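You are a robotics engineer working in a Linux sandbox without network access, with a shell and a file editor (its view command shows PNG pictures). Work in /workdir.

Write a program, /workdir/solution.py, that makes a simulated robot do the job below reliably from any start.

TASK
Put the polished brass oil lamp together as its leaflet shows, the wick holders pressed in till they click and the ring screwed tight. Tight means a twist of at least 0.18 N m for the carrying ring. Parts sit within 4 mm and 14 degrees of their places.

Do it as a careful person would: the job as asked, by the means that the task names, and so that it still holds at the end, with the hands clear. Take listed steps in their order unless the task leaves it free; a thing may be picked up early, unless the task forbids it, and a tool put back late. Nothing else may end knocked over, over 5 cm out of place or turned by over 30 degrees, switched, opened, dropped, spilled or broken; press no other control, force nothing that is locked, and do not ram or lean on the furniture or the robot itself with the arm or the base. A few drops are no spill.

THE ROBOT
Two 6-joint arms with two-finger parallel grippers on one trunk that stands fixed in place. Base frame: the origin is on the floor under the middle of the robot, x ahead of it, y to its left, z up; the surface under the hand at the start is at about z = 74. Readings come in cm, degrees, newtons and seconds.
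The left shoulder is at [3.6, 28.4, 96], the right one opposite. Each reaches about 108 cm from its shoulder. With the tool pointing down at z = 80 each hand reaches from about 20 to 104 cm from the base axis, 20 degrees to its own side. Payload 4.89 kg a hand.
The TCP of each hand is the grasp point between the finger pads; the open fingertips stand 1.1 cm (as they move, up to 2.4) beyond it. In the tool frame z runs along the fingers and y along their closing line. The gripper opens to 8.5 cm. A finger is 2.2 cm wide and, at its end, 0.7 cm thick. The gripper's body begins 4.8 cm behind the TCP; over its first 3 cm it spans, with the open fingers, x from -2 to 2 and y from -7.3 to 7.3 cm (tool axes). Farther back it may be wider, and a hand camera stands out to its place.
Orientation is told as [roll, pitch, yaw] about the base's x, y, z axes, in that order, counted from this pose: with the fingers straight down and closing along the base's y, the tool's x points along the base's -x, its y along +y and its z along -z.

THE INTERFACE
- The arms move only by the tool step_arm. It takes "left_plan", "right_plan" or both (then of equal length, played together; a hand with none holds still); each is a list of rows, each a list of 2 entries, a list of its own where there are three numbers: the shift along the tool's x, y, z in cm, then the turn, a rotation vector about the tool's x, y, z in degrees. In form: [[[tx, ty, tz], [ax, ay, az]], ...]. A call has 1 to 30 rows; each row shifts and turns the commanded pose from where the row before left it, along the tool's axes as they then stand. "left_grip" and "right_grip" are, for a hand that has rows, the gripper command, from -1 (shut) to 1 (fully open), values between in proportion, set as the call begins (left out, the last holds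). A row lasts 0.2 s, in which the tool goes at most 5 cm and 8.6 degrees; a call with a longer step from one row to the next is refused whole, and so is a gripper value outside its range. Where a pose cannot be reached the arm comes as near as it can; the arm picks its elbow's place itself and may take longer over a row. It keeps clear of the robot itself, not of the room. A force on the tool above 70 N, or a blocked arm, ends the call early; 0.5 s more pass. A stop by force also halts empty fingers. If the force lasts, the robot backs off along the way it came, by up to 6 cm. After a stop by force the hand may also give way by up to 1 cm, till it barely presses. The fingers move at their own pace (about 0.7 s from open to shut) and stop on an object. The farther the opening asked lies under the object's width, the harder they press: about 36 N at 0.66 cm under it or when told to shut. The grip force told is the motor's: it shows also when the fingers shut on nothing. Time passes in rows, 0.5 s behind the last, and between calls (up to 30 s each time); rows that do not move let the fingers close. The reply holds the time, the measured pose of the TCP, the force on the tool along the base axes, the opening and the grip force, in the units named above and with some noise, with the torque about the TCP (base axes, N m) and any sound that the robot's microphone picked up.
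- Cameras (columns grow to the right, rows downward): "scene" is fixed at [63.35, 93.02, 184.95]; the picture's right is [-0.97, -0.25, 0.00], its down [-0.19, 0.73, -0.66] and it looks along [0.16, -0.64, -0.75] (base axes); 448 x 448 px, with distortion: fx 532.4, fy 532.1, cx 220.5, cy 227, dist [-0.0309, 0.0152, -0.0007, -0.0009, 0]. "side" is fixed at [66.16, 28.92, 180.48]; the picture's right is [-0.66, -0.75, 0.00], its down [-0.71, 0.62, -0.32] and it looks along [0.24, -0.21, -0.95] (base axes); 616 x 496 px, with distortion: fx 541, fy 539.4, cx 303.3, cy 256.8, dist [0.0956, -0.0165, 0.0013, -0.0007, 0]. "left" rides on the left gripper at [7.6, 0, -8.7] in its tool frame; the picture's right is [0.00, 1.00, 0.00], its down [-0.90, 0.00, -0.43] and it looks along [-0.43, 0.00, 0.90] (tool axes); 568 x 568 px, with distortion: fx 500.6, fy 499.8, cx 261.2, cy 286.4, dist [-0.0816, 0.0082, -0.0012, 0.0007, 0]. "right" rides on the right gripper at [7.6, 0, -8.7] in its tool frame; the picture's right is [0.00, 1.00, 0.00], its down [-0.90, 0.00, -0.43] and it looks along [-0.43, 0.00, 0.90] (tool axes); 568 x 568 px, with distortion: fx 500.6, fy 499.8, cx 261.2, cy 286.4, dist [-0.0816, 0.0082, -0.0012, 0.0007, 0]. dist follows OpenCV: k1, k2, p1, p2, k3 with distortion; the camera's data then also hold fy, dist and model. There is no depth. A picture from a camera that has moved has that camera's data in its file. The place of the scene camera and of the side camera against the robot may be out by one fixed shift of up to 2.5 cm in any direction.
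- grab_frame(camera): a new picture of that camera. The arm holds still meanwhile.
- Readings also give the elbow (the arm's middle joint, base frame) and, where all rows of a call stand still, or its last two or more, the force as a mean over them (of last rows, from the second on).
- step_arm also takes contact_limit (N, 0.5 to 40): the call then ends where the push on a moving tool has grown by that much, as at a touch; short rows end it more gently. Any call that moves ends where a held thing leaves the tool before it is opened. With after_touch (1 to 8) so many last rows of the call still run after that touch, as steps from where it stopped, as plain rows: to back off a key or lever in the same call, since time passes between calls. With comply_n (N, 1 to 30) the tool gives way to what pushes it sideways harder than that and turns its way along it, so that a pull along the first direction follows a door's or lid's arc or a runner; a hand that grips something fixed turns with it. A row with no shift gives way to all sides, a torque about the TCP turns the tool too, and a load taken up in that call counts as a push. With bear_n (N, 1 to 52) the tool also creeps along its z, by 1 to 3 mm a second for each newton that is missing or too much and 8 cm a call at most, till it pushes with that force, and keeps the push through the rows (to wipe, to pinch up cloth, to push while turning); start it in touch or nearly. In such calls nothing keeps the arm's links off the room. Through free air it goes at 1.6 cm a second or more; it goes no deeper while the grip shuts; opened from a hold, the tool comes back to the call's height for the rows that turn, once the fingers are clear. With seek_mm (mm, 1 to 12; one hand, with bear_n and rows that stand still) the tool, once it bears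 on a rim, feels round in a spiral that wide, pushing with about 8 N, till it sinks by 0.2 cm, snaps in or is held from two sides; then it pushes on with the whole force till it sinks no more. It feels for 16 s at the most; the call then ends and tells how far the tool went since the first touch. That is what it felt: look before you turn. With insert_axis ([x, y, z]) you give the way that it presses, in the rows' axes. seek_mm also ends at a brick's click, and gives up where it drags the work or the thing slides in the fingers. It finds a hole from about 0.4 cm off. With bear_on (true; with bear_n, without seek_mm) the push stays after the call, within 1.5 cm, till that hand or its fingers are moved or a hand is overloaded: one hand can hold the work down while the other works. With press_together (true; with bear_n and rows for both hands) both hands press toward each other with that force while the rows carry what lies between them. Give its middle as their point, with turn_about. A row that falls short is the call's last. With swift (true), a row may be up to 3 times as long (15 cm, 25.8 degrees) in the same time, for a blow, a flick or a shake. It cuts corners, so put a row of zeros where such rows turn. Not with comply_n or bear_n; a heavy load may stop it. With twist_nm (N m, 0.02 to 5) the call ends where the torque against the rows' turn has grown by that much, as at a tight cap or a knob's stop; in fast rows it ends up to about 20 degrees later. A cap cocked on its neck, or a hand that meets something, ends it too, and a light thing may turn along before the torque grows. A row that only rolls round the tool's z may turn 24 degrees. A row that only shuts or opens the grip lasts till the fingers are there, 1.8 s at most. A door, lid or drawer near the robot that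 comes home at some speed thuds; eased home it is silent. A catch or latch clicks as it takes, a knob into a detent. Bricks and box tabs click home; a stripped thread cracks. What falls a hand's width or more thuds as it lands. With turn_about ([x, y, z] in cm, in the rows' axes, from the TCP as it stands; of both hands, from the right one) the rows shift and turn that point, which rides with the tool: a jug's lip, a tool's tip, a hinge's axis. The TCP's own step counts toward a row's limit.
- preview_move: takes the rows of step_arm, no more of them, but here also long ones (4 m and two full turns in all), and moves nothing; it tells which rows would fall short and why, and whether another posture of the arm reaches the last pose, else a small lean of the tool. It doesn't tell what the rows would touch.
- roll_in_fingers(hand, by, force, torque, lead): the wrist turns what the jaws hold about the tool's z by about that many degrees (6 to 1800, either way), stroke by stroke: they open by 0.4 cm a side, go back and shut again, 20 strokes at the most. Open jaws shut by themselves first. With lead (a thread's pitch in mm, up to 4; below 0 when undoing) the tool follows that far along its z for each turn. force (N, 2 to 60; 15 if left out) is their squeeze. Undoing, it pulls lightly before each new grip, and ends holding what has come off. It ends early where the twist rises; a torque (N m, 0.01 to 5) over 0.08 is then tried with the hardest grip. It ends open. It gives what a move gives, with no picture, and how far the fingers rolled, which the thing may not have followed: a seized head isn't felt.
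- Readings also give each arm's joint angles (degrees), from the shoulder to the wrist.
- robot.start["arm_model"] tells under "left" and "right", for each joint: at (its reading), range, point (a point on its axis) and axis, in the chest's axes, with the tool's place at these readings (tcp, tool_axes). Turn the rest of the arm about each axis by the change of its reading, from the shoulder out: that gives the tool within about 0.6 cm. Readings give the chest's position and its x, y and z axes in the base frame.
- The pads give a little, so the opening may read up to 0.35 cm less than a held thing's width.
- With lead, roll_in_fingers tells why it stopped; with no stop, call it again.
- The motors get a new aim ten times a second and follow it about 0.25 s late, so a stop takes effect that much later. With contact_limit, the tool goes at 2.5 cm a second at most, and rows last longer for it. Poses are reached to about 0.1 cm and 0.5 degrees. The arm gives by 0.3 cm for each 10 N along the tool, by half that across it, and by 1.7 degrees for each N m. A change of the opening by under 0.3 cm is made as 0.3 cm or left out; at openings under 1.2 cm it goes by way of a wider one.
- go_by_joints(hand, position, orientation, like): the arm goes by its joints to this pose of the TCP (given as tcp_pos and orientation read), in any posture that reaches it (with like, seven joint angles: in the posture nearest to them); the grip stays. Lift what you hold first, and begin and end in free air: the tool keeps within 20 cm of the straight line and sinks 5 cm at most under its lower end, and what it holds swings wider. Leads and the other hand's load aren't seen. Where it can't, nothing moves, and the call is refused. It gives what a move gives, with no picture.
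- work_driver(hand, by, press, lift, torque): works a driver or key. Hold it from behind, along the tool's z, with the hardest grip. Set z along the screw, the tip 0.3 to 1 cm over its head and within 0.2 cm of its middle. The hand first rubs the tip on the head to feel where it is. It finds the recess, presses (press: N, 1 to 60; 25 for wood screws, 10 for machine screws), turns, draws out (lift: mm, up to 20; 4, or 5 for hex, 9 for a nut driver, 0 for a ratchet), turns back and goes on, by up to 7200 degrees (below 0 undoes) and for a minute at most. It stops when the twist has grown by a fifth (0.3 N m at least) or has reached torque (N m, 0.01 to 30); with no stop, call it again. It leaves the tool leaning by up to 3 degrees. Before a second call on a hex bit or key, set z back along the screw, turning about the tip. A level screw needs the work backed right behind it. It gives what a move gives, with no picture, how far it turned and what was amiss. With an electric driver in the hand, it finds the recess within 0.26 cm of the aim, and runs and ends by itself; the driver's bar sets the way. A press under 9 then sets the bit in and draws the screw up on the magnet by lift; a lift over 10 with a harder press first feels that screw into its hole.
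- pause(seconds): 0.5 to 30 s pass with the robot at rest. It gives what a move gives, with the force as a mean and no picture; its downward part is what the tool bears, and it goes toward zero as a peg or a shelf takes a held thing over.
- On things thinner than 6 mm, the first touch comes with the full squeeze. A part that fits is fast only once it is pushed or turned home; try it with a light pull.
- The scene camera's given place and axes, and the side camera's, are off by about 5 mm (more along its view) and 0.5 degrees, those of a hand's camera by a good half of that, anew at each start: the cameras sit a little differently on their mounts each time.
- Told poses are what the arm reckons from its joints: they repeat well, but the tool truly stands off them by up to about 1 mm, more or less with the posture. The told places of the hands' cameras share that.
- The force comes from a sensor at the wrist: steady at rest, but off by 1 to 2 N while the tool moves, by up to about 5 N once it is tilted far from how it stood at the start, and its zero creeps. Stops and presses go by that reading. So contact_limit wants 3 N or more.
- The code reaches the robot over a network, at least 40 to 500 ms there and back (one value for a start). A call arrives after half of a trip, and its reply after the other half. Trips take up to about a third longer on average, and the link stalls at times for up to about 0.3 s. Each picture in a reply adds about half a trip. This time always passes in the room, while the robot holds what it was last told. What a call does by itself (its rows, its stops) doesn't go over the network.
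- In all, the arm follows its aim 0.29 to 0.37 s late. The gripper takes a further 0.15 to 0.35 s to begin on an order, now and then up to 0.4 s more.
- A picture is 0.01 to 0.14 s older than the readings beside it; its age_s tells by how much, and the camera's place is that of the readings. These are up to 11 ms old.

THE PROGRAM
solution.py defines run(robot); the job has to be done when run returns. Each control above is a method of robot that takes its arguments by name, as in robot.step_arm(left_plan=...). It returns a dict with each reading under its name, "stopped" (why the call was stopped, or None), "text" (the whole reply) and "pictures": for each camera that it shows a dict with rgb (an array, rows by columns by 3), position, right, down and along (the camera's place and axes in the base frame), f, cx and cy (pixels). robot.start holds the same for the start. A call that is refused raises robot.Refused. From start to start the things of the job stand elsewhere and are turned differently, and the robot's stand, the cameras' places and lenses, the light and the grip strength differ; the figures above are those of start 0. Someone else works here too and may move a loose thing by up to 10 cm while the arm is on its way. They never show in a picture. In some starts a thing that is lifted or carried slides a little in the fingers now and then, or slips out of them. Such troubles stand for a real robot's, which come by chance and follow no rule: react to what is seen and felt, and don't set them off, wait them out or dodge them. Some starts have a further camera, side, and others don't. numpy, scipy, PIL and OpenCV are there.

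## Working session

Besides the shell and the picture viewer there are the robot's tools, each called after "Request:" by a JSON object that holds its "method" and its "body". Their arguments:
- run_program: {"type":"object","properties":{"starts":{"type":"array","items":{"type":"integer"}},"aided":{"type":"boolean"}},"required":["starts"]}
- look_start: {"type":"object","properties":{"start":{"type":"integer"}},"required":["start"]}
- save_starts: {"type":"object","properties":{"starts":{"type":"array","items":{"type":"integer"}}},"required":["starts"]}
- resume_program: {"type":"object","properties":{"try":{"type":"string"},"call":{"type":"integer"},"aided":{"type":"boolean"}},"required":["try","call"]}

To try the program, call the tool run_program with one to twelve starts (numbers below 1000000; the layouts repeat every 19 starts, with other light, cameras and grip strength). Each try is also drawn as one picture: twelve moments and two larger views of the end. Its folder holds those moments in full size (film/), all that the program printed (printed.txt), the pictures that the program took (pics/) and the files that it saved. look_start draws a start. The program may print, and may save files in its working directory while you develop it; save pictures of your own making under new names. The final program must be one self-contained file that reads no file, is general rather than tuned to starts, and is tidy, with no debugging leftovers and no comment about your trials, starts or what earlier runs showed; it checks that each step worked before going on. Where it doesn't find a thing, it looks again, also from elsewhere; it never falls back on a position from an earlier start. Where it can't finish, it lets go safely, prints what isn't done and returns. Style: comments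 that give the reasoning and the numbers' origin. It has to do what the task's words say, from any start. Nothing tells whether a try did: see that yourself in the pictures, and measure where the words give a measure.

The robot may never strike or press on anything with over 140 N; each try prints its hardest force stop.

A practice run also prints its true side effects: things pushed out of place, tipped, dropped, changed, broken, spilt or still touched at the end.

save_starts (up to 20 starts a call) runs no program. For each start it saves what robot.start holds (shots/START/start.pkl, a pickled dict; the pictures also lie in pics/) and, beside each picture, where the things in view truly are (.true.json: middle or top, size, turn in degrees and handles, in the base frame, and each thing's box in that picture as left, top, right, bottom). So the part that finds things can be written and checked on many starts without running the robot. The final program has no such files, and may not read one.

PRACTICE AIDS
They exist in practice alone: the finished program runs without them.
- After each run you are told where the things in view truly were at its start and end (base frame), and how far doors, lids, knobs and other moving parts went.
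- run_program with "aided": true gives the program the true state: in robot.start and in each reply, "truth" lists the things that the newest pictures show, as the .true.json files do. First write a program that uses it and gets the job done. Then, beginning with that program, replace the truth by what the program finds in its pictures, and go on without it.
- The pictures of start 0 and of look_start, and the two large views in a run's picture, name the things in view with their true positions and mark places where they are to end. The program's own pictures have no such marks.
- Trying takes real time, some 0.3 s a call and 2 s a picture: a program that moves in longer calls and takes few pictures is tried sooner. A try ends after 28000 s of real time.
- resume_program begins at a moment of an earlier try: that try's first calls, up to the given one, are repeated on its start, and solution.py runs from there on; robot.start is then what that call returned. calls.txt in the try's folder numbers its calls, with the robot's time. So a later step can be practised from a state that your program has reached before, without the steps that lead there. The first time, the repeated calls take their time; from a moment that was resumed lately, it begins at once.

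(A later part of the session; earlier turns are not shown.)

```bash
cd /workdir; cat dev/m4_robot.py dev/m5_find.py
```

```text
# ------------------------------------------------------------------ the arm and the gripper

DOWN = np.diag([-1.0, 1.0, -1.0])        # tool axes with the fingers straight down
FULL_OPEN = 8.5
# Hand camera in the tool's axes; it looks 25.7 degrees across the fingers.
CAMERA = pose((7.6, 0, -8.7), turn(Y, -25.7) @ turn(Z, 90))
# Link lengths as robot.start['arm_model'] gives them; the arms are mirror images.
UPPER_ARM, FOREARM, WRIST_ASIDE, WRIST_LINK, TOOL_LENGTH = 42.5, 39.2, 13.4, 10.0, 24.2
SHOULDER = vec(6, 42, 96)
SIDE = {'left': 1, 'right': -1}
# Joint ranges, drawn in from the stops, the straight elbow and the folded wrist.
JOINT_LOW, JOINT_HIGH = vec(-100, -60, 9, 0, 28, -168), vec(100, 105, 150, 200, 152, 168)


def tool_axes(heading, lean):
    """Fingers pointing down, then leant toward the heading. Lean above 0 puts the camera underneath."""
    return turn(Z, heading) @ turn(Y, -lean) @ DOWN


def wrist_axes(hand):
    return np.array([[-1, 0, 0], [0, 0, -SIDE[hand]], [0, -SIDE[hand], 0]], float)


def joints_for(hand, T):
    """The six joint angles for a tool pose (elbow up, wrist as at the start), or None."""
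    side = SIDE[hand]
    wrist = T[:3, 3] - TOOL_LENGTH * T[:3, 2] - SHOULDER * (1, side, 1)
    out = np.hypot(wrist[0], wrist[1])
    if out < 2 * WRIST_ASIDE:
        return None
    swing = heading_of(wrist) + side * np.degrees(np.arcsin(WRIST_ASIDE / out))
    plane = turn(Z, swing)
    wrist, z = wrist @ plane, T[:3, 2] @ plane
    tip = np.degrees(np.arccos(np.clip(-side * z[1], -1, 1)))
    pitch = np.arctan2(-z[0], -z[2])
    ahead, up = wrist[0] - WRIST_LINK * np.cos(pitch), wrist[2] + WRIST_LINK * np.sin(pitch)
    cosine = (ahead ** 2 + up ** 2 - UPPER_ARM ** 2 - FOREARM ** 2) / (2 * UPPER_ARM * FOREARM)
    if abs(cosine) > 1:
        return None
    elbow = np.arccos(cosine)
    lift = np.arctan2(ahead, up) - np.arctan2(FOREARM * np.sin(elbow), UPPER_ARM + FOREARM * np.cos(elbow))
    roll = (plane @ turn(Y, np.degrees(pitch)) @ turn(X, side * tip)).T @ T[:3, :3] @ wrist_axes(hand).T
    q = vec(-side * swing, *np.degrees([lift, elbow, lift + elbow - pitch]), tip,
            np.degrees(np.arctan2(roll[0, 2], roll[0, 0])))
    return q if np.all((q >= JOINT_LOW) & (q <= JOINT_HIGH)) else None


def arm_pose(hand, q):
    """The tool pose for these joint angles, and the arm as balls (x, y, z, radius)."""
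    side = SIDE[hand]
    plane = turn(Z, -side * q[0])
    inward = -side * plane[:, 1]
    elbow = SHOULDER * (1, side, 1) + plane @ turn(Y, q[1]) @ Z * UPPER_ARM + 0.7 * inward
    first = elbow + plane @ turn(Y, q[1] + q[2]) @ Z * FOREARM
    second = first + (WRIST_ASIDE - 0.7) * inward
    link = plane @ turn(Y, q[1] + q[2] - q[3])
    third = second + WRIST_LINK * link[:, 0]
    R = link @ turn(X, side * q[4]) @ turn(Y, q[5]) @ wrist_axes(hand)
    tubes = ((elbow, first, 9, 5.5), (first - inward, second, 4, 4.6),
             (second - 3 * link[:, 0], third, 4, 4.6), (third - 3 * R[:, 2], third + 8 * R[:, 2], 4, 4.4))
    balls = np.vstack([np.c_[np.linspace(a, b, n), np.full(n, r)] for a, b, n, r in tubes])
    return pose(third + TOOL_LENGTH * R[:, 2], R), balls


def shell(hand, q, margin):
    """Points this far outside an arm and its gripper, to keep the other arm off it."""
    T, balls = arm_pose(hand, q)
    gripper = vec((0, 0, -12, 6), (8, 0, -10, 2.5), (0, 4, -5, 4), (0, -4, -5, 4), (0, 0, 0.5, 4))
    balls = np.vstack([balls, np.c_[apply(T, gripper[:, :3]), gripper[:, 3]]])
    rays = unit(np.random.default_rng(0).normal(size=(120, 3)))
    return (balls[:, None, :3] + rays * (balls[:, None, 3:] + margin)).reshape(-1, 3)


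def fingertip(opening):
    """How far the fingertips stand beyond the TCP: they swing on links 5.75 cm long."""
    return np.sqrt(5.75 ** 2 - (3.7 - (FULL_OPEN - opening) / 2) ** 2) - 3.3


def gripper_boxes(opening):
    """The gripper as boxes (pose, half sizes, rounding) in the tool's axes; the pads come first."""
    inner, tip = opening / 2, fingertip(opening)

    def link(a, b, half_x, r):
        a, b = vec(0, *a), vec(0, *b)
        return pose((a + b) / 2, np.c_[X, np.cross(unit(b - a), X), unit(b - a)]), (half_x - r, 0, norm(b - a) / 2), r

    one_side = [
        (pose((0, inner + 0.37, tip - 1.87)), (1.1, 0.37, 1.87), 0),
        (pose((0, inner + 0.95, tip - 2.3)), (0.75, 0.25, 1.9), 0),
        link((inner + 0.8, tip - 4.2), (inner + 2.5, tip - 4.4), 1.7, 0.65),
        link((inner + 2.5, tip - 4.4), (6.0, -6.4 - 0.26 * opening), 1.5, 0.7),
        link((inner + 0.8, tip - 4.2), (1.3, -7.7), 1.95, 0.6)]
    mirror = np.diag([1.0, -1, 1, 1])
    return [part for T, half, r in one_side for part in ((T, half, r), (mirror @ T @ mirror, half, r))] + [
        (pose((0, 0, -7.3)), (1.5, 3.3, 2.0), 0.5),                       # palm
        (pose((0, 0, -13.0)), (0.9, 0.9, 0.9), 2.9),                      # housing
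        (pose((-4.7, 0, -10.1)), (1.2, 1.6, 2.2), 0),                     # plug on its back
        (pose((8.2, 0, -9.9), turn(Y, -25.7)), (1.3, 1.3, 1.3), 0),       # camera
        (pose((5.3, 0, -11.4), turn(Y, -25.7)), (2.2, 0.5, 0.5), 0)]      # its stalk


@functools.lru_cache(None)
def gripper_mesh(opening, fingers_only):
    """The gripper as something that hides things; its own camera has only the fingers in view."""
    return Mesh(*[placed(box(h[0] + r, h[1] + r, -h[2] - r, h[2] + r, material=BLACK), T)
                  for T, h, r in gripper_boxes(opening)[:10 if fingers_only else None]])


class Room:
    """The table top and the points of all that stands on it: tells how much room a pose leaves."""

    # Least gaps: fingers to things and to the table, gripper's body, arm, carried part.
    FINGER_GAP, TABLE_GAP, BODY_GAP, ARM_GAP, LOAD_GAP = 0.2, 0.03, 0.55, 1.5, 0.7

    def __init__(self, table, points):
        self.table, self.points, self.tree = table, points, cKDTree(points)
        self.shapes, self.known = {}, {}

    def spare(self, hand, T, opening, load=None):
        """Room (cm, 2 at most) beyond the least gaps; below 0 the pose won't do."""
        key = (hand, opening, np.round(T[:3] + 1e-4, 2).tobytes())
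            self.known[key] = self.gripper_spare(hand, T, opening)
        spare = self.known[key]
        if load is not None and spare > 0:
            points = apply(T, load)
            nearest = self.tree.query(points, distance_upper_bound=3.0)[0].min()
            spare = min(spare, min(nearest, points[:, 2].min() - self.table) - self.LOAD_GAP)
        return spare

    def gripper_spare(self, hand, T, opening):
        q = joints_for(hand, T)
        if q is None:
            return -9.0
        balls = arm_pose(hand, q)[1]
        arm = np.minimum(self.tree.query(balls[:, :3], distance_upper_bound=10)[0], balls[:, 2] - self.table)
        # The hand, its camera included, has to stay off its own forearm and first wrist joint.
        own = norm(balls[:11, None, :3] - apply(T, [(8.2, 0, -9.9), (0, 5, -6), (0, -5, -6)])) - balls[:11, 3:]
        spare = min((arm - balls[:, 3]).min() - self.ARM_GAP, own.min() - 4.0, 2.0)
        if opening not in self.shapes:
            self.shapes[opening] = [np.array(column, float) for column in zip(*gripper_boxes(opening))]
        frames, half, rounding = self.shapes[opening]
        frames = T @ frames
        low = frames[:, 2, 3] - (np.abs(frames[:, 2, :3]) * half).sum(1) - rounding - self.table
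        if low[:4].min() < self.TABLE_GAP:
            return low[:4].min() - self.TABLE_GAP
        spare = min(spare, low[4:].min() - self.BODY_GAP)
        reach = norm(half) + rounding + 2.5
        for n, near in enumerate(self.tree.query_ball_point(frames[:, :3, 3], reach, return_sorted=False)):
            if near and spare > 0:
                outside = np.abs((self.points[near] - frames[n, :3, 3]) @ frames[n, :3, :3]) - half[n]
                gap = norm(np.maximum(outside, 0)).min() - rounding[n]
                spare = min(spare, gap - (self.FINGER_GAP if n < 4 else self.BODY_GAP))
        return spare

    def column(self, hand, T, rise, opening):
        """Least spare room on the straight way up from T."""
        spare = 2.0
        for height in np.linspace(0, rise, int(np.ceil(rise / 2.0)) + 1):
            spare = min(spare, self.spare(hand, shifted(T, height * Z), opening))
            if spare < 0:
                break
        return spare


# ------------------------------------------------------------------ finding things

def hidden_by(view, things):
    """The pixels that these things and the grippers cover, with a rim for their errors."""
    stage = Stage(view, [(t.kind.mesh, t.at(view.tools)) for t in things] + view.grippers)
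    corners = view.pixels(np.c_[stage.flat.reshape(-1, 2), np.ones(3 * len(stage.flat))])
    cover = np.zeros(view.warm.shape, np.uint8)
    for triangle in np.clip(corners, -3000, 3000).round().astype(np.int32).reshape(-1, 3, 2):
        cv2.fillConvexPoly(cover, triangle, 1)
    return cv2.dilate(cover, np.ones((11, 11), np.uint8)) > 0


class Blob:
    """A warm patch of a picture that no known thing explains."""

    def __init__(self, view, mask, free, table):
        self.view, self.mask, self.free = view, mask, free
        uv = np.c_[columns, rows]
        self.middle = uv.mean(0)
        self.place = view.on_level(self.middle, table + 1)[0]
        rim = (cv2.dilate(mask.astype(np.uint8), np.ones((9, 9), np.uint8)) > 0) & ~mask
        self.whole = free[rim].mean()
        # Drawings on the leaflet are framed in white, floor tiles by other tiles.
        self.on_table = np.mean(((view.light < 1.45 * np.median(view.light)) & ~view.warm)[rim]) > 0.7
        self.brass = np.median(view.yellow[mask] / view.light[mask]) > 0.42
        steps = np.linspace(-1, 1, 40) * (1.25 * np.abs(uv - self.middle).max() + 4)
        self.grid = self.middle + np.stack(np.meshgrid(steps, steps), -1).reshape(-1, 2)
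        self.rays = view.rays(self.grid)[:, :2]

    def read(self, image, shift=0):
        uv = np.round(self.grid + shift).astype(int)
        inside = self.view.inside(uv, 0)
        return image[uv[:, 1] * inside, uv[:, 0] * inside] & inside

    def overlap(self, kind, T, slide=True):
        """How well the kind's silhouette covers the blob (1 at best), slid onto it; and the slid pose."""
        material = Stage(self.view, [(kind.mesh, T)]).hit(self.rays)[0]
        cover = (material != NOTHING) & (material != COTTON)
        seen = cover & self.read(self.free)
        if not seen.any():
            return 0.0, T
        shift = slide * (self.middle - self.grid[seen].mean(0))
        mask, free = self.read(self.mask, shift), self.read(self.free, shift)
        score = (cover & mask).sum() / max((cover & free | mask).sum(), 1) * min(1, 0.3 + free[cover].mean())
        if (material == COTTON).any():
            white = sample(self.view.light, self.grid + shift) > 1.2 * np.median(self.view.light[::8, ::8])
            score *= 0.8 + 0.2 * (white & ~mask)[material == COTTON].mean()
        a, b = self.view.on_level([self.middle - shift, self.middle], T[2, 3] + 1)
        return score, shifted(T, b - a)

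    def guesses(self, kind, table):
        """The best pose, with its overlap, for each way in which the kind can rest."""
        for rest in kind.rests:
            upright = abs(rest[2, 2]) > 0.999
            x, y, _ = self.view.on_level(self.middle, table + min(apply(rest, kind.mesh.middle)[2], 2))[0]
            tried = []
            for heading in np.arange(0, max(kind.spin, 1) if upright else 360, min(20, 45 / kind.mesh.radius)):
                tried.append(self.overlap(kind, pose((x, y, table), turn(Z, heading)) @ rest))
            score, T = max(tried, key=lambda pair: pair[0])
            yield self.overlap(kind, T)


def blobs_of(view, things, table):
    free = ~hidden_by(view, things)
    free[:3], free[-3:], free[:, :3], free[:, -3:] = False, False, False, False
    count, labels, stats, _ = cv2.connectedComponentsWithStats((view.warm & free).astype(np.uint8))
    blobs = [Blob(view, labels == n, free, table) for n in range(1, count) if stats[n, cv2.CC_STAT_AREA] >= 80]
    return [blob for blob in blobs if blob.on_table and blob.whole > 0.7 and norm(blob.place - view.T[:3, 3]) < 70]


def looks_warm(view, thing, others):
    """The share of the thing's visible brass or wood that is warm in the picture, and the count of samples."""
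    stage = view.stage(thing, others)
    if not stage:
        return 0.0, 0
    local = apply(inverse(view.T) @ stage.bodies[0][1], thing.kind.mesh.skin[::1 + len(thing.kind.mesh.skin) // 200])
    local = local[view.inside(view.pixels(local)) & (local[:, 2] > 1)]
    material, owner, _ = stage.hit(local[:, :2] / local[:, 2:])
    uv = view.pixels(local[(owner == 0) & np.isin(material, (BRASS, WOOD))])
    near_warm = cv2.dilate(view.warm.astype(np.uint8), np.ones((9, 9), np.uint8))
    return sample(near_warm, uv).sum() / max(len(uv), 1), len(uv)


def identify(blob, kinds, views, things, table):
    """The thing of one of these kinds that explains the blob and suits the other views, or None."""
    view = blob.view
    area = blob.mask.sum() * (norm(blob.place - view.T[:3, 3]) / view.f[0]) ** 2
    guesses = [(score, Thing(kind, T)) for kind in kinds if 0.02 < area / len(kind.mesh.skin) < 0.14
               and (blob.brass or kind in (BLOCK, FULL_RACK)) for score, T in blob.guesses(kind, table)]
    best = (0.68, None)
    for score, thing in sorted(guesses, key=lambda pair: -pair[0])[:3]:
        if score > 0.45:
            fit([view], things, [sliding([thing], 1, 10)], (8, 5, 3, 2))
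            share = support([view], thing, things)[0]
            best = max(best, ((blob.overlap(thing.kind, thing.T, False)[0] + share) / 2, thing), key=lambda p: p[0])
    if best[1]:
        best[1].score = best[0]
        shares = [share for share, count in (looks_warm(v, best[1], things) for v in views) if count >= 15]
        if shares and np.median(shares) > 0.6:
            return best[1]
    return None


def detect(views, things, wanted, table):
    """Finds as many as it can of the wanted kinds (a list, with repeats) among the unexplained blobs."""
    found, wanted = [], list(wanted)
    # Blobs that lie whole in a picture are the surest; cut ones are tried after them.
    for least in (0.97, 0.7):
        for view in views:
            for blob in sorted(blobs_of(view, things + found, table), key=lambda b: -b.mask.sum()) if wanted else ():
                if blob.whole >= least and not any(norm(t.middle - blob.place) < 1.5 for t in found):
                    thing = identify(blob, dict.fromkeys(wanted), views, things + found, table)
                    if thing:
                        found.append(thing)
                        wanted.remove(thing.kind)
    return found


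def find_leaflet(views, table):
    """Points over the leaflet, which leans back from a straight edge on the table (none if unseen).
    Cast onto the table, its paper lies behind that edge from wherever it is seen."""
    width, height, slope = 45, 28, 52
    cast = [np.zeros((0, 2))]
    for view in views:
        paper = (view.light > 1.5 * np.median(view.light)) & ~view.warm & ~hidden_by(view, [])
        count, labels, stats, _ = cv2.connectedComponentsWithStats(paper.astype(np.uint8))
        rows, columns = np.nonzero(np.isin(labels, 1 + np.flatnonzero(stats[1:, cv2.CC_STAT_AREA] > 2000))[::3, ::3])
        if len(rows):
            points = view.on_level(3.0 * np.c_[columns, rows], table)
            cast.append(points[norm(points - view.T[:3, 3]) < 70, :2])
    cast = np.vstack(cast)
    if len(cast) < 200:
        return np.zeros((0, 3))

    def edge(heading):
        points = cast @ turn(Z, heading)[:2, :2]
        front = np.partition(points[:, 0], 20)[20]
        return points[points[:, 0] < front + 0.8], front, heading

    points, front, heading = max((edge(heading) for heading in range(-70, 71)), key=lambda e: len(e[0]))
    # An end that wasn't seen may lie on either side.
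    low, high = points[:, 1].min(), points[:, 1].max()
    along, up = np.meshgrid(np.arange(min(low, high - width), max(high, low + width) + 1, 1.0), np.arange(0, height, 0.8))
    return np.c_[front + up.ravel() / np.tan(np.radians(slope)), along.ravel(), table + up.ravel()] @ turn(Z, heading).T
```

```bash
cd /workdir; cat dev/m6_arms.py dev/m7_plan.py
```

```text
# ------------------------------------------------------------------ moving

class Trouble(Exception):
    """A step did not go as planned; it is safe to look again and retry."""


class Arms:
    """The robot's controls, in poses of the base frame."""

    def __init__(self, robot):
        self.robot, self.reply = robot, robot.start
        self.sounds = ''

    def call(self, control, **arguments):
        try:
            reply = getattr(self.robot, control)(**arguments)
        except self.robot.Refused as refusal:
            raise Trouble(f'{control} was refused: {refusal}')
        if 'left_tcp_pos' in reply:
            self.reply = reply
        self.sounds += ' '.join(line for line in reply['text'].lower().splitlines() if 'sound' in line)
        return reply

    def tool(self, hand):
        R = Rotation.from_euler('xyz', self.reply[hand + '_orientation'], degrees=True).as_matrix()
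        return pose(self.reply[hand + '_tcp_pos'], R @ DOWN)

    def joints(self, hand):
        return np.delete(vec(*self.reply[hand + '_joint angles']), 2)     # the third of seven is a dummy

    def opening(self, hand):
        return self.reply[hand + '_opening']

    def force(self, hand):
        return vec(*self.reply.get(hand + '_mean force', self.reply[hand + '_force']))

    def rows(self, hand, rows, opening=None, **options):
        if opening is not None:
            options[hand + '_grip'] = float(np.clip(2 * opening / FULL_OPEN - 1, -1, 1))
        return self.call('step_arm', **{hand + '_plan': rows}, **options)['stopped']

    def hold_still(self, hand, count=2, opening=None, **options):
        return self.rows(hand, [[[0, 0, 0], [0, 0, 0]]] * count, opening, **options)

    def grip(self, hand, opening):
        self.hold_still(hand, 1, opening)
        # The gripper may begin late, so wait until it has come to rest.
        for _ in range(4):
            before = self.opening(hand)
            if opening > 0 and abs(before - opening) < 0.12:
                break
            self.hold_still(hand, 1)
            if abs(self.opening(hand) - before) < 0.03:
                break
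        return self.opening(hand)

    def follow(self, hand, poses, step=3.5, swing=7.5, opening=None, **options):
        """Straight stretches through the poses, at most step cm and swing degrees a row.
        Tells why it was stopped, or None."""
        rows, at = [], self.tool(hand)
        for goal in poses:
            way = max(norm(goal[:3, 3] - at[:3, 3]) / step, norm(rotvec(at[:3, :3].T @ goal[:3, :3])) / swing)
            count = max(1, int(np.ceil(way)))
            marks = [blend(at, goal, n / count) for n in range(count + 1)]
            for a, b in zip(marks, marks[1:]):
                move = inverse(a) @ b
                rows.append([move[:3, 3].tolist(), rotvec(move[:3, :3]).tolist()])
            at = goal
        for first in range(0, len(rows), 30):
            stopped = self.rows(hand, rows[first:first + 30], opening, **options)
            if stopped:
                return stopped
        return None

    def go(self, hand, poses, **options):
        """Like follow, for moves that must neither touch nor lose anything."""
        stopped = self.follow(hand, poses, **options)
        if stopped:
            raise Trouble(stopped)
        if norm(self.tool(hand)[:3, 3] - poses[-1][:3, 3]) > 1.0:
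            raise Trouble(f'the {hand} hand fell short of its goal')

    def settle(self, hand, goal, within=0.05):
        """Brings the tool close to a pose in free air. The joints stick on tiny steps, so each
        correction is a hop that comes down from the same side."""
        for _ in range(4):
            error = inverse(goal) @ self.tool(hand)
            if norm((goal[:3, :3] @ error[:3, 3])[:2]) < within and norm(error[:3, 3]) < 0.25 \
                    and norm(rotvec(error[:3, :3])) < 0.6:
                break
            self.go(hand, [shifted(goal, vec(-0.25, 0.35, 0.5)), goal], step=0.35)

    def picture(self, hand, mount):
        return View(self.call('grab_frame', camera=hand)['pictures'][hand], hand, mount,
                    {h: self.tool(h) for h in HANDS}, {h: self.opening(h) for h in HANDS})


def joint_way(hand, q0, q1):
    """Tool poses, at most a row apart, on the straight line between two sets of joint angles."""
    fine = [arm_pose(hand, q)[0] for q in np.linspace(q0, q1, 9)]
    way = max(max(norm(b[:3, 3] - a[:3, 3]) / 3.4, norm(rotvec(a[:3, :3].T @ b[:3, :3])) / 7.3)
              for a, b in zip(fine, fine[1:]))
    return [arm_pose(hand, q)[0] for q in np.linspace(q0, q1, int(np.ceil(8 * way)) + 1)[1:]]


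def find_way(room, hand, start, q_start, goal, opening, load=None):
    """Poses from start to goal: up, across and down again, as low as leaves good room.
    Going across by the joints keeps every pose in reach and turns the wrist the right way round."""
    base = SHOULDER * (1, SIDE[hand], 0)

    def raised(T, level):
        """T lifted to the level, and drawn toward the arm's base as far as its reach needs."""
        inward = unit((base - T[:3, 3]) * (1, 1, 0))
        for back in range(0, 30, 2):
            higher = shifted(T, max(level - T[2, 3], 0) * Z + back * inward)
            if joints_for(hand, higher) is not None:
                return higher
        return T

    def line(A, B):
        count = int(np.ceil(norm(B[:3, 3] - A[:3, 3]) / 3.0))
        return [blend(A, B, n / count) for n in range(1, count + 1)]

    ends = [room.spare(hand, T, opening, load) for T in (start, goal)]
    best = (-np.inf, None)
    for height in (0, 12, 16, 21, 26, 31, 37):
        up, over = raised(start, room.table + height), raised(goal, room.table + height)
        q0, q1 = joints_for(hand, up), joints_for(hand, over)
        if q1 is None:
            continue
        way = line(start, up) + joint_way(hand, q_start if q0 is None else q0, q1) + line(over, goal) or [goal]
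        # Near the two ends there can't be more room than they have; farther off 1.8 cm is asked.
        worst = np.inf
        for A, B in zip([start] + way, way):
            for T in (blend(A, B, 0.5), B):
                asked = min(1.8, *[min(end, 1.8) - 0.1 + 0.15 * norm(T[:3, 3] - E[:3, 3])
                                   for end, E in zip(ends, (start, goal))])
                worst = min(worst, room.spare(hand, T, opening, load) - asked)
        if worst >= 0:
            return way
        if worst > best[0]:
            best = (worst, way)
    if best[0] > -0.6:
        return best[1]
    raise Trouble(f'no free way for the {hand} hand')


# ------------------------------------------------------------------ choosing grasps

class Place:
    """Somewhere to put a part: its pose on the host (None: in the base frame), the turn about the
    upright after which it fits again (0: any), how deep it goes into or onto the host, how
    far the tool may lean there, and how far short of its seat the part may be let go."""

    def __init__(self, host, local, spin, depth=0.0, most_lean=75, short=0.0):
        self.host, self.local, self.spin = host, local, spin
        self.depth, self.most_lean, self.short = depth, most_lean, short

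    def pose(self, angle=0):
        local = turned(self.local, turn(Z, angle), self.local[:3, 3])
        return self.host.T @ local if self.host else local


class Transfer:
    """One carry: the hand, its grip, the part's pose in the tool's axes, the opening on the way
    in and out, and the place with the part's turn on it."""

    def __init__(self, cost, hand, grip, held, opening, place, angle):
        self.cost, self.hand, self.grip, self.held, self.opening = cost, hand, grip, held, opening
        self.place, self.angle = place, angle


RISE = 5.0          # a hand comes straight down from this far over its grasp, and leaves that way


def strain(hand, T):
    """How awkward a pose is for the arm: it grows near the joints' limits; infinite out of reach."""
    q = joints_for(hand, T)
    if q is None:
        return np.inf
    margin = np.minimum(q - JOINT_LOW, JOINT_HIGH - q)
    return (np.maximum(1 - margin / 20, 0) ** 2).sum() + abs(q[5]) / 500 + abs(q[4] - 90) / 400


def grasps(kind, T, table):
    """Ways to take a part that rests at T: (cost, grip, tool poses that are all alike to the part).
    The fingers always close along a level line."""
    upright = abs(T[2, 2]) > 0.97
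    ways = []
    for grip in kind.grips:
        if grip.lines:
            lines = [line for line in np.array(grip.lines) @ T[:3, :3].T if abs(line[2]) < 0.2]
            headings = [heading_of(line) + quarter for line in lines for quarter in (90, -90)]
        else:
            headings = heading_of(T[:3, 0 if upright else 2]) + np.arange(0, 360, 15 if upright else 180)
        point, tip = apply(T, grip.point), fingertip(grip.width)
        corners = np.array([(x, y, tip) for x in (-1.1, 1.1) for y in (-grip.width / 2, grip.width / 2)])
        # Where on the pad the contact may lie: across it, and how far behind its tip.
        across, bite = (a.ravel() for a in np.meshgrid(np.linspace(-0.9, 0.9, 19), np.arange(0.2, 2.7, 0.04)))
        contacts = np.c_[across, 0 * across, tip - bite]
        costs = grip.cost + 0.3 / np.minimum(bite, 1.1 - np.abs(across)) + 0.1 * bite + 0.05 * np.abs(across)
        for alike in [headings] if upright and len(headings) else [[h] for h in headings]:
            for lean in range(-64, 65, 4):
                axes = [tool_axes(heading, lean) for heading in alike]
                pads = point + (corners - contacts[:, None]) @ axes[0].T
                fits = (apply(inverse(T), pads)[..., 2].min(1) >= grip.floor) & (pads[..., 2].min(1) >= table + 0.09)
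                # Beside the best hold, a shallow one for tight corners and a deep one for the edge of the reach.
                for n in {np.where(some, costs, np.inf).argmin() for some in (
                        fits, fits & (bite < 0.5), fits & (bite > 2.5)) if some.any()}:
                    ways.append((costs[n] + abs(lean) / 150, grip, [pose(point - R @ contacts[n], R) for R in axes]))
    return sorted(ways, key=lambda way: way[0])


def best_transfer(kind, T, places, room, hands=HANDS, enough=0.0):
    """The easiest single carry of a part from T to one of the places, or None.
    The room holds everything but the part."""
    own = Room(room.table, apply(T, kind.mesh.skin))
    best = None

    def easiest(hand, options, rise, grip, opening, rooms):
        """Of (tool pose, tag) the one that suits the arm and leaves good room, with its cost."""
        choice = (np.inf, None, None)
        for cost, tool, tag in sorted(((strain(hand, tool), tool, tag) for tool, tag in options), key=lambda o: o[0]):
            if cost >= choice[0]:
                break
            spare = room.spare(hand, tool, grip.width)
            for space in rooms:
                spare = min(spare, space.column(hand, tool, rise, opening)) if spare >= 0 else spare
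            if spare >= 0:
                cost += 0.6 * max(0.6 - spare, 0) + strain(hand, shifted(tool, rise * Z)) / 2
                choice = min(choice, (cost, tool, tag), key=lambda o: o[0])
        return choice

    for cost, grip, tools in grasps(kind, T, room.table):
        if best and cost + enough >= best.cost:
            break
        for hand, place in itertools.product(hands, places):
            held = inverse(tools[0]) @ T
            if angle_between((place.pose() @ inverse(held))[:3, 2], -Z) > place.most_lean:
                continue
            for slack in (2.2, 1.2):
                opening = min(grip.width + slack, FULL_OPEN)
                taking, tool, _ = easiest(hand, [(t, None) for t in tools], RISE, grip, opening, (own, room))
                if tool is not None:
                    break
            if tool is None or best and cost + taking >= best.cost:
                continue
            held = inverse(tool) @ T
            options = [(shifted(place.pose(angle), place.short * Z) @ inverse(held), angle)
                       for angle in range(0, 360, place.spin or 15)]
            putting, tool, angle = easiest(hand, options, place.depth + 1.5, grip, opening, (room,))
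            total = cost + taking + putting + 0.2 * (2.2 - slack)
            if tool is not None and (not best or total < best.cost):
                best = Transfer(total, hand, grip, held, opening, place, angle)
    return best


def free_spots(room, radius, near, count=3):
    """Clear spots on the table where both hands work well, the roomiest and nearest first."""
    spots = np.array([(x, y, room.table) for x in range(68, 88, 2) for y in range(-34, 46, 2)], float)
    clear = cKDTree(room.points[:, :2]).query(spots[:, :2])[0] - radius
    merit = np.minimum(clear, 9) - 0.06 * norm(spots - near) - 0.08 * np.abs(spots[:, 1]) - 0.05 * spots[:, 0]
    chosen = []
    for n in np.argsort(-merit):
        if clear[n] > 2.5 and len(chosen) < count and all(norm(spots[n] - spot) > 12 for spot in chosen):
            chosen.append(spots[n])
    return chosen


def next_transfer(thing, goals, stands, room):
    """The first carry on the shortest route to one of the goals: straight there, by way of a stand
    (where the part is taken anew), or first to a clear spot where it lies better for that."""
    kind = thing.kind

    def leads_on(T, places):
        return best_transfer(kind, T, places, room, enough=np.inf) is not None

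    transfer = best_transfer(kind, thing.T, goals, room)
    if transfer:
        return transfer
    stands = [stand for stand in stands if leads_on(stand.pose(), goals)] if not kind.spin else [
        Place(stand.host, turned(stand.local, turn(Z, angle), stand.local[:3, 3]), kind.spin, stand.depth)
        for stand in stands for angle in range(0, kind.spin, stand.spin or 30) if leads_on(stand.pose(angle), goals)]
    stands = [stand for stand in stands if norm(stand.pose()[:3, 3] - thing.T[:3, 3]) > 1.0]
    transfer = best_transfer(kind, thing.T, stands, room)
    if transfer:
        return transfer
    lying = shifted(thing.T, -thing.middle * (1, 1, 0))
    for spot in free_spots(room, kind.mesh.radius, thing.middle, 4):
        turns = [pose(spot * (1, 1, 0), turn(Z, angle)) @ lying for angle in range(0, 360, 20)]
        onward = [(best_transfer(kind, T, goals + stands, room, enough=0.5), T) for T in turns]
        for _, T in sorted([pair for pair in onward if pair[0]], key=lambda pair: pair[0].cost):
            transfer = best_transfer(kind, thing.T, [Place(None, T, 360)], room)
            if transfer:
                return transfer
    raise Trouble(f'no hand can get the {kind.name} to its place')
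```

```bash
cd /workdir; cat dev/m8_bench.py dev/dbg.py dev/mk.sh dev/e3.py dev/e4.py
```

```text
# ------------------------------------------------------------------ the bench: knowing and moving

PARTS = [FOOT, *STACK, WICK, WICK, WICK, WICK]
OTHER = {'left': 'right', 'right': 'left'}
PARK = {hand: pose((48, 52 * SIDE[hand], 106), DOWN) for hand in HANDS}      # off the table's near corners


def aimed(point, heading, dip, away):
    """The tool pose whose camera looks at the point along this heading, dipping by so much, from so far."""
    R = tool_axes(heading, 90 - dip - 25.7)
    return pose(point - R @ apply(CAMERA, away * Z), R)


class Bench:
    """What is known of the table, and the moves and looks that keep it up to date."""

    def __init__(self, robot):
        self.arms = Arms(robot)
        self.mounts = {hand: Thing() for hand in HANDS}
        self.table = 74.0                      # as the task tells it; the survey refines it
        self.things, self.lamp, self.leaflet = [], [], np.zeros((0, 3))

    def all(self, kind):
        return [thing for thing in self.things if thing.kind is kind]

    def held(self, hand):
        return next((thing for thing in self.things if thing.hand == hand), None)

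    def room(self, without=(), more=()):
        return Room(self.table, np.vstack([np.zeros((1, 3)), self.leaflet, *more] + [
            apply(t.T, t.kind.mesh.skin) for t in self.things if not t.hand and t not in without]))

    def look(self, hand):
        return self.arms.picture(hand, self.mounts[hand])

    def move(self, hand, goal, opening=None, down=0.0):
        """Takes a hand to a pose by a free way. The other arm makes room if it is in the way of
        that pose or of the one so far down from it."""
        arms, other, load = self.arms, OTHER[hand], self.held(hand)
        points = apply(load.T, load.kind.mesh.skin[::3]) if load else None
        width = round(max(arms.opening(hand), opening or 0), 1)

        def way():
            around = shell(other, arms.joints(other), 2.0)
            if min(Room(0, around).spare(hand, T, width, points) for T in (goal, shifted(goal, -down * Z))) < 1:
                raise Trouble(f'the {hand} hand has no room')
            return find_way(self.room(more=[around]), hand, arms.tool(hand), arms.joints(hand), goal, width, points)

        try:
            poses = way()
        except Trouble:
            if goal is PARK[hand]:
                raise
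            self.move(other, PARK[other])
            poses = way()
        arms.go(hand, poses, opening=opening)

    def watch(self, point, worker, down):
        """A picture of the point from the idle hand, across the line of sight of the worker's own
        camera, which tells depth poorly. None if that hand finds no place."""
        arms, hand, tool = self.arms, OTHER[worker], self.arms.tool(worker)
        postures = [arms.joints(worker), joints_for(worker, shifted(tool, -down * Z))]
        room = self.room(more=[shell(worker, q, 4.0) for q in postures if q is not None])
        own = heading_of(point - apply(tool, CAMERA[:3, 3]))
        now = arms.tool(hand)

        def cost(T):
            local = apply(inverse(T @ CAMERA), point)
            sight = T[:3, :3] @ CAMERA[:3, :3] @ unit(local)
            return (abs(abs(wrap(heading_of(sight) - own, 180)) - 70) / 40 + norm(local) / 40 - sight[2]
                    + strain(hand, T) + max(angle_between(local, Z) - 14, 0) - 0.4 * (T is now))

        options = [now] + [aimed(point, heading, dip, away) for heading in range(-150, 151, 15)
                           for dip in (15, 25, 40) for away in (30, 38, 46)]
        for T in sorted(options, key=cost)[:40]:
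            if cost(T) < 6 and room.spare(hand, T, FULL_OPEN) > 1.5:
                if T is not now:
                    try:
                        poses = find_way(room, hand, now, arms.joints(hand), T, FULL_OPEN)
                    except Trouble:
                        continue
                    arms.go(hand, poses, opening=FULL_OPEN)
                return self.look(hand)
        return None

    def survey(self):
        """Finds everything, and the errors of both cameras' mounts, from pictures taken high over the table."""
        views = []
        high = Room(self.table + 20, np.zeros((1, 3)))        # nothing that is unknown yet stands higher

        def visit(hand, T):
            while joints_for(hand, T) is None:
                T = shifted(T, -X)
            arms = self.arms
            arms.go(hand, find_way(high, hand, arms.tool(hand), arms.joints(hand), T, FULL_OPEN), opening=FULL_OPEN)

        for hand, ys in (('left', (12, 33, 54)), ('right', (2, -17, -36))):
            visit(OTHER[hand], PARK[OTHER[hand]])
            stops = [pose((x, y, self.table + 30), DOWN) for x, row in ((58, ys), (80, ys[::-1])) for y in row]
            # Views from three sides tell a shifted mount from shifted things.
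            for heading, dip in ((-70, 39), (60, 39), (0, 84)):
                T = aimed(vec(78, 18 * SIDE[hand], self.table + 1), heading, dip, 38)
                stops.append(shifted(T, max(self.table + 27 - T[2, 3], 0) * Z))
            for T in stops:
                visit(hand, T)
                views.append(self.look(hand))
        wanted = PARTS + [BLOCK, FULL_RACK]
        large = detect(views, [], [kind for kind in wanted if kind.mesh.radius > 4], self.table)
        plays = [Play([mount], np.eye(4), 0.3, 0.3) for mount in self.mounts.values()]
        plays += [wobble(view) for view in views] + [sliding([thing], 1, 10) for thing in large]
        fit(views, large, plays, (14, 9, 5, 3))
        small = detect(views, large, [kind for kind in wanted if kind.mesh.radius <= 4], self.table)
        level = Play(large + small, np.eye(4), (0, 0, 0.1), 0)
        fit(views, large + small, plays + [sliding([thing], 1, 10) for thing in small] + [level], (4, 2, 2))
        self.table += level.frame[2, 3]
        self.leaflet = find_leaflet(views, self.table)
        self.things = large + small
        for rack in self.all(FULL_RACK):
            rack.kind = RACK
            self.things += [Thing(SHADE, rack.T @ T) for T in IN_RACK]
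        self.lamp = self.all(FOOT)

    # -------------------------------------------------------------- taking and putting

    def in_hand_play(self, thing, grip, scale=1.0):
        """The pads fix a part along their closing line; it can slide between them and swing about that line."""
        axis = thing.T[:3, 2]
        across = unit(np.cross(Y, axis))
        frame = pose(apply(thing.T, grip.point), np.c_[across, np.cross(axis, across), axis])
        spin = 0 if not thing.kind.spin else 0.7 if len(grip.lines) == 1 and thing.kind is not BRACKET else 2.0
        return Play([thing], frame, (0.12 * scale, 0.04, 0.12 * scale), (0.7, 2.5 * scale, spin))

    def take(self, thing, plan):
        """Looks at the part from close by, grips it and lifts it."""
        arms, hand, grip = self.arms, plan.hand, plan.grip
        self.move(hand, shifted(thing.T @ inverse(plan.held), RISE * Z), plan.opening, RISE)
        view, before = self.look(hand), thing.middle
        fit([view], self.things, [sliding([thing], 0.3, 3 if thing.kind.spin or thing.T[2, 2] < 0.9 else 0)], (10, 5, 3, 2))
        share, count = support([view], thing, self.things)
        print('  seen', thing.kind.name, thing.middle - before, round(share, 2), count)
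        if share < 0.6:
            raise Trouble(f'the {thing.kind.name} is not where it was')
        tool = thing.T @ inverse(plan.held)
        stopped = arms.follow(hand, [shifted(tool, (RISE - 1) * Z), shifted(tool, 0.8 * Z)], step=1.5, contact_limit=6)
        arms.settle(hand, shifted(tool, 0.8 * Z), 0.08)
        stopped = stopped or arms.follow(hand, [tool], step=0.2, contact_limit=5)
        print('  down', stopped, (arms.tool(hand) - tool)[:3, 3])
        width = arms.grip(hand, 0)
        print('  width', width, grip.width, arms.force(hand))
        if not grip.width - 0.5 < width < grip.width + 0.3:
            raise Trouble(f'the fingers missed the {thing.kind.name}')
        held = inverse(arms.tool(hand)) @ thing.T
        thing.T, thing.hand = shifted(held, -apply(held, grip.point)[1] * Y), hand
        arms.go(hand, [shifted(arms.tool(hand), RISE * Z)], step=1.2)
        view, before = self.look(hand), thing.T
        fit([view], self.things, [self.in_hand_play(thing, grip)], (12, 6, 3, 2))
        change = inverse(before) @ thing.T
        print('  held', apply(change, grip.point) - grip.point, rotvec(change[:3, :3]), support([view], thing, self.things))

    def line_up(self, thing, plan, height):
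        """Brings the held part over its place, at this height over its seat, by both hands' cameras."""
        arms, hand, place = self.arms, plan.hand, plan.place

        def goal():
            return shifted(place.pose(plan.angle), height * Z) @ inverse(thing.T)

        self.move(hand, shifted(goal(), 1.0 * Z), down=height + 1)
        arms.go(hand, [goal()], step=0.5)
        for _ in range(3):
            before = goal()
            side = place.host and self.watch(place.pose()[:3, 3] + place.depth * Z, hand, height)
            views = [self.look(hand)] + ([side] if side else [])
            plays = [self.in_hand_play(thing, plan.grip)] + [wobble(view, 0.15) for view in views[1:]]
            if place.host in self.lamp:
                plays.append(Play(self.lamp, self.lamp[0].T, (0.15, 0.15, 0.04), (0.1, 0.1, 1.5)))
                plays += [sliding([part], 0.03, 2 if part.kind.spin else 0) for part in self.lamp[1:] if part is place.host]
            elif place.host:
                plays.append(Play([place.host], pose(place.pose()[:3, 3]), (0.15, 0.15, 0.04), (0, 0, 0.2)))
            fit(views, self.things, plays, (8, 4, 2, 2))
            print('  lined', (goal() - before)[:3, 3], rotvec(goal()[:3, :3] @ before[:3, :3].T), [p.used.round(1) for p in plays],
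                  [np.round(support([v], t, self.things), 2) for v in views for t in (thing, place.host) if t])
            arms.settle(hand, goal())
            print('  settled', (arms.tool(hand) - goal())[:3, 3])
            if norm((goal() - before)[:3, 3]) < 0.3:
                break

    def let_go(self, thing, plan, rise):
        arms, hand = self.arms, plan.hand
        thing.T, thing.hand = arms.tool(hand) @ thing.T, None
        arms.grip(hand, plan.opening)
        arms.go(hand, [shifted(arms.tool(hand), rise * Z)], step=2)

    def put(self, thing, plan):
        arms, hand, place = self.arms, plan.hand, plan.place
        self.line_up(thing, plan, place.depth + 0.6)
        seat = place.pose(plan.angle) @ inverse(thing.T)
        for left, step in ((place.depth - 2.6, 0.15), (0.7, 0.5), (-0.4, 0.12)):
            if left > 0.5 or left < 0:
                stopped = arms.follow(hand, [shifted(seat, left * Z)], step=step, contact_limit=6)
                print('  lower', stopped, (arms.tool(hand) - seat)[:3, 3], arms.force(hand))
                if stopped:
                    break
        self.let_go(thing, plan, max(place.depth + 1.5, 3))
        thing.T = place.pose(plan.angle)


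import pickle, os, time as _t
np.set_printoptions(precision=2,suppress=True,linewidth=220,legacy='1.25')
class DBG:
    n=0; looks=[]
    @staticmethod
    def desc(T):
        h=heading_of(T[:3,1])-90; z=turn(Z,-h)@T[:3,2]
        return f'h{wrap(h):.0f} l{np.degrees(np.arctan2(z[0],-z[2])):.0f}'
    @staticmethod
    def state(b):
        return dict(things=[(t.kind.name,t.T,t.hand,{k:v for k,v in vars(t).items() if k in('done','grip_no')}) for t in b.things],lamp=[b.things.index(t) for t in b.lamp],mounts={h:m.T for h,m in b.mounts.items()},table=b.table,call=DBG.n)
    @staticmethod
    def save(name):
        pickle.dump(dict(DBG.state(DBG.b),leaflet=DBG.b.leaflet),open(f'state_{DBG.n}.pkl','wb')); print(f'== state {name} at call {DBG.n}')
    @staticmethod
    def load(b,st):
        KN={k.name:k for k in (FOOT,*STACK,WICK,SHADE,BLOCK,RACK)}
        b.things=[]
        for name,T,hand,extra in st['things']:
            t=Thing(KN[name],np.array(T)); t.hand=hand; vars(t).update(extra); b.things.append(t)
        b.lamp=[b.things[i] for i in st['lamp']]; b.table=st['table']; b.leaflet=np.array(st['leaflet']); DBG.n=st['call']
        for h in HANDS: b.mounts[h].T=np.array(st['mounts'][h])
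    @staticmethod
    def attach(b):
        DBG.b=b; DBG.n=0; DBG.looks=[]; call=b.arms.call; look=b.look; log=open('log.txt','w')
        def call2(control,**a):
            r=call(control,**a); DBG.n+=1
            if control!='grab_frame':
                h='left' if 'left_plan' in a or a.get('hand')=='left' else 'right'
                extra=[l for l in r['text'].splitlines() if not l.startswith(('left_','right_','time','chest','stopped','left joints','right joints'))]
                print(DBG.n,r['time'],control[:4],h,len(a.get(h+'_plan',[])),{k:(round(v,2) if isinstance(v,float) else v) for k,v in a.items() if not k.endswith('plan')},r[h+'_tcp_pos'],DBG.desc(b.arms.tool(h)),'F',r.get(h+'_mean force',r[h+'_force']),r[h+'_moment'],r[h+'_opening'],r[h+'_grasp_force'],(r['stopped'] or '')[:110],extra or '',file=log,flush=True)
            else: print(DBG.n,'picture',a['camera'],file=log,flush=True)
            return r
        def look2(hand):
            if DBG.looks: DBG.looks[-1]['after']=DBG.state(b)
            v=look(hand)
            DBG.looks.append(dict(DBG.state(b),hand=hand,tools=v.tools,openings={h:b.arms.opening(h) for h in HANDS}))
            pickle.dump(DBG.looks,open('looks.pkl','wb'))
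            return v
        b.arms.call=call2; b.look=look2
        import builtins
        def p2(*a,**k):
            builtins.print(*a,**k)
            if 'file' not in k: builtins.print('#',*a,file=log,flush=True)
        globals()['print']=p2


#!/bin/bash
# mk.sh extra.py [state.pkl] : debugging build
cd /workdir/dev; cat m[0-9]_*.py dbg.py > ../solution.py
if [ -n "$2" ]; then python3 -c "
import pickle,base64,zlib
print('STATE=pickle.loads(__import__(\"zlib\").decompress(__import__(\"base64\").b64decode(%r)))'%base64.b64encode(zlib.compress(open('$2','rb').read())))" >> ../solution.py; else echo 'STATE=None' >> ../solution.py; fi
cat $1 >> ../solution.py; python3 -m py_compile ../solution.py
def run(robot):
    b=Bench(robot); DBG.attach(b)
    b.survey(); DBG.save('survey')
    for t in b.things: print(t.kind.name,t.middle)
    foot=b.lamp[0]
    for k in STACK[:5]:
        t=b.all(k)[0]
        goals=[Place(foot,pose((0,0,SEAT[k])),k.spin,ROD_TIP-SEAT[k])]
        plan=next_transfer(t,goals,[],b.room([t]))
        print(k.name,plan.hand,DBG.desc(t.T@inverse(plan.held)),DBG.desc(plan.place.pose(plan.angle)@inverse(plan.held)),plan.cost)
        b.take(t,plan); b.put(t,plan); b.lamp.append(t); DBG.save(k.name)
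def run(robot):
    b=Bench(robot); DBG.attach(b); DBG.load(b,STATE); arms=b.arms
    foot=b.lamp[0]; t=b.all(RING)[0]
    def plan_for(t,goals,stands):
        room=b.room([t]); t0=_t.process_time()
        plan=next_transfer(t,goals,stands(room),room)
        print(t.kind.name,plan.hand,DBG.desc(t.T@inverse(plan.held)),DBG.desc(plan.place.pose(plan.angle)@inverse(plan.held)),plan.cost,plan.place.pose()[:3,3],_t.process_time()-t0)
        return plan
    font,block=b.all(FONT)[0],b.all(BLOCK)[0]
    goals=[Place(font,pose((x*SOCKET,y*SOCKET,SOCKET_TOP-PEG)),0,PEG,21) for x in(-1,1) for y in (-1,1)]
    for n,t in enumerate(b.all(WICK)[:3]):
        for _ in range(4):
            plan=plan_for(t,goals,lambda room:[Place(block,pose((x,0,BLOCK_TOP-PEG)),0,PEG,short=.7) for x in BLOCK_HOLES])
            b.take(t,plan); h=plan.hand
            if plan.place in goals: break
            if plan.place.host:
                b.line_up(t,plan,1.3)
                seat=plan.place.pose(plan.angle)@inverse(t.T)
                st=arms.follow(h,[seat],step=.08,contact_limit=4)
                print('touch',bool(st),(arms.tool(h)-seat)[:3,3],arms.force(h)); b.look(h); b.look(OTHER[h])
                b.let_go(t,plan,3); t.T=plan.place.pose(plan.angle)
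            else: b.put(t,plan)
            DBG.save('stood')
        b.line_up(t,plan,1.3); DBG.save('lined')
        seat=plan.place.pose(plan.angle)@inverse(t.T)
        st=arms.follow(h,[shifted(seat,-.3*Z)],step=.08,contact_limit=4)
        print('touch',bool(st),(arms.tool(h)-seat)[:3,3],arms.force(h))
        if n==0:
            for _ in range(14):
                st=arms.rows(h,[[[0,0,.15],[0,0,0]]]); print('press',st,(arms.tool(h)-seat)[:3,3],arms.force(h),arms.sounds)
                if arms.force(h)[2]>48 or arms.sounds: break
        elif n==1:
            st=arms.follow(h,[shifted(seat,-1.6*Z)],step=.15,contact_limit=38); print('press',st,(arms.tool(h)-seat)[:3,3],arms.force(h),arms.sounds)
        else:
            st=arms.hold_still(h,2,bear_n=45,seek_mm=2); print('seek',st,(arms.tool(h)-seat)[:3,3],arms.force(h),arms.reply['text'][-400:])
        arms.sounds=''
        b.look(OTHER[h])
        arms.rows(h,[[[0,0,-max(arms.force(h)[2]-2,0)*.03],[0,0,0]]]); print('eased',(arms.tool(h)-seat)[:3,3],arms.force(h))
        b.let_go(t,plan,3); t.T=plan.place.pose(plan.angle); goals.remove(plan.place); b.lamp.append(t); b.look(h); DBG.save('wick')
    t=b.all(RING)[0]
    goals=[Place(foot,pose((0,0,SEAT[RING])),0,0.8,1)]
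    for _ in range(4):
        plan=plan_for(t,goals,lambda room:[Place(None,pose(p),0) for p in free_spots(room,3,t.middle)])
        b.take(t,plan)
        if plan.place in goals: break
        b.put(t,plan); DBG.save('stood')
    h=plan.hand
    b.line_up(t,plan,1.4); DBG.save('lined')
    seat=plan.place.pose(plan.angle)@inverse(t.T)
    st=arms.follow(h,[shifted(seat,-.3*Z)],step=.08,contact_limit=4)
    print('touch',bool(st),(arms.tool(h)-seat)[:3,3],arms.force(h),arms.joints(h))
    b.move(OTHER[h],PARK[OTHER[h]])
    for stroke in range(16):
        amount=180 if stroke else arms.joints(h)[5]+120
        n=int(np.ceil(amount/12))
        st=arms.rows(h,[[[0,0,0],[0,0,amount/n]]]*n,twist_nm=.1,bear_n=3)
        print('turn',stroke,st,(arms.tool(h)-seat)[:3,3],arms.force(h),arms.reply[h+'_moment'],arms.joints(h)[5])
        if st: break
        arms.hold_still(h,1,5.6); arms.rows(h,[[[0,0,0],[0,0,-22.5]]]*8); arms.hold_still(h,1,0)
    for _ in range(12):
        arms.rows(h,[[[0,0,0],[0,0,2]]]*2+[[[0,0,0],[0,0,0]]]*2); print(arms.reply[h+'_moment'],arms.joints(h)[5],arms.sounds)
        if abs(arms.reply[h+'_moment'][2])>.9: break
```

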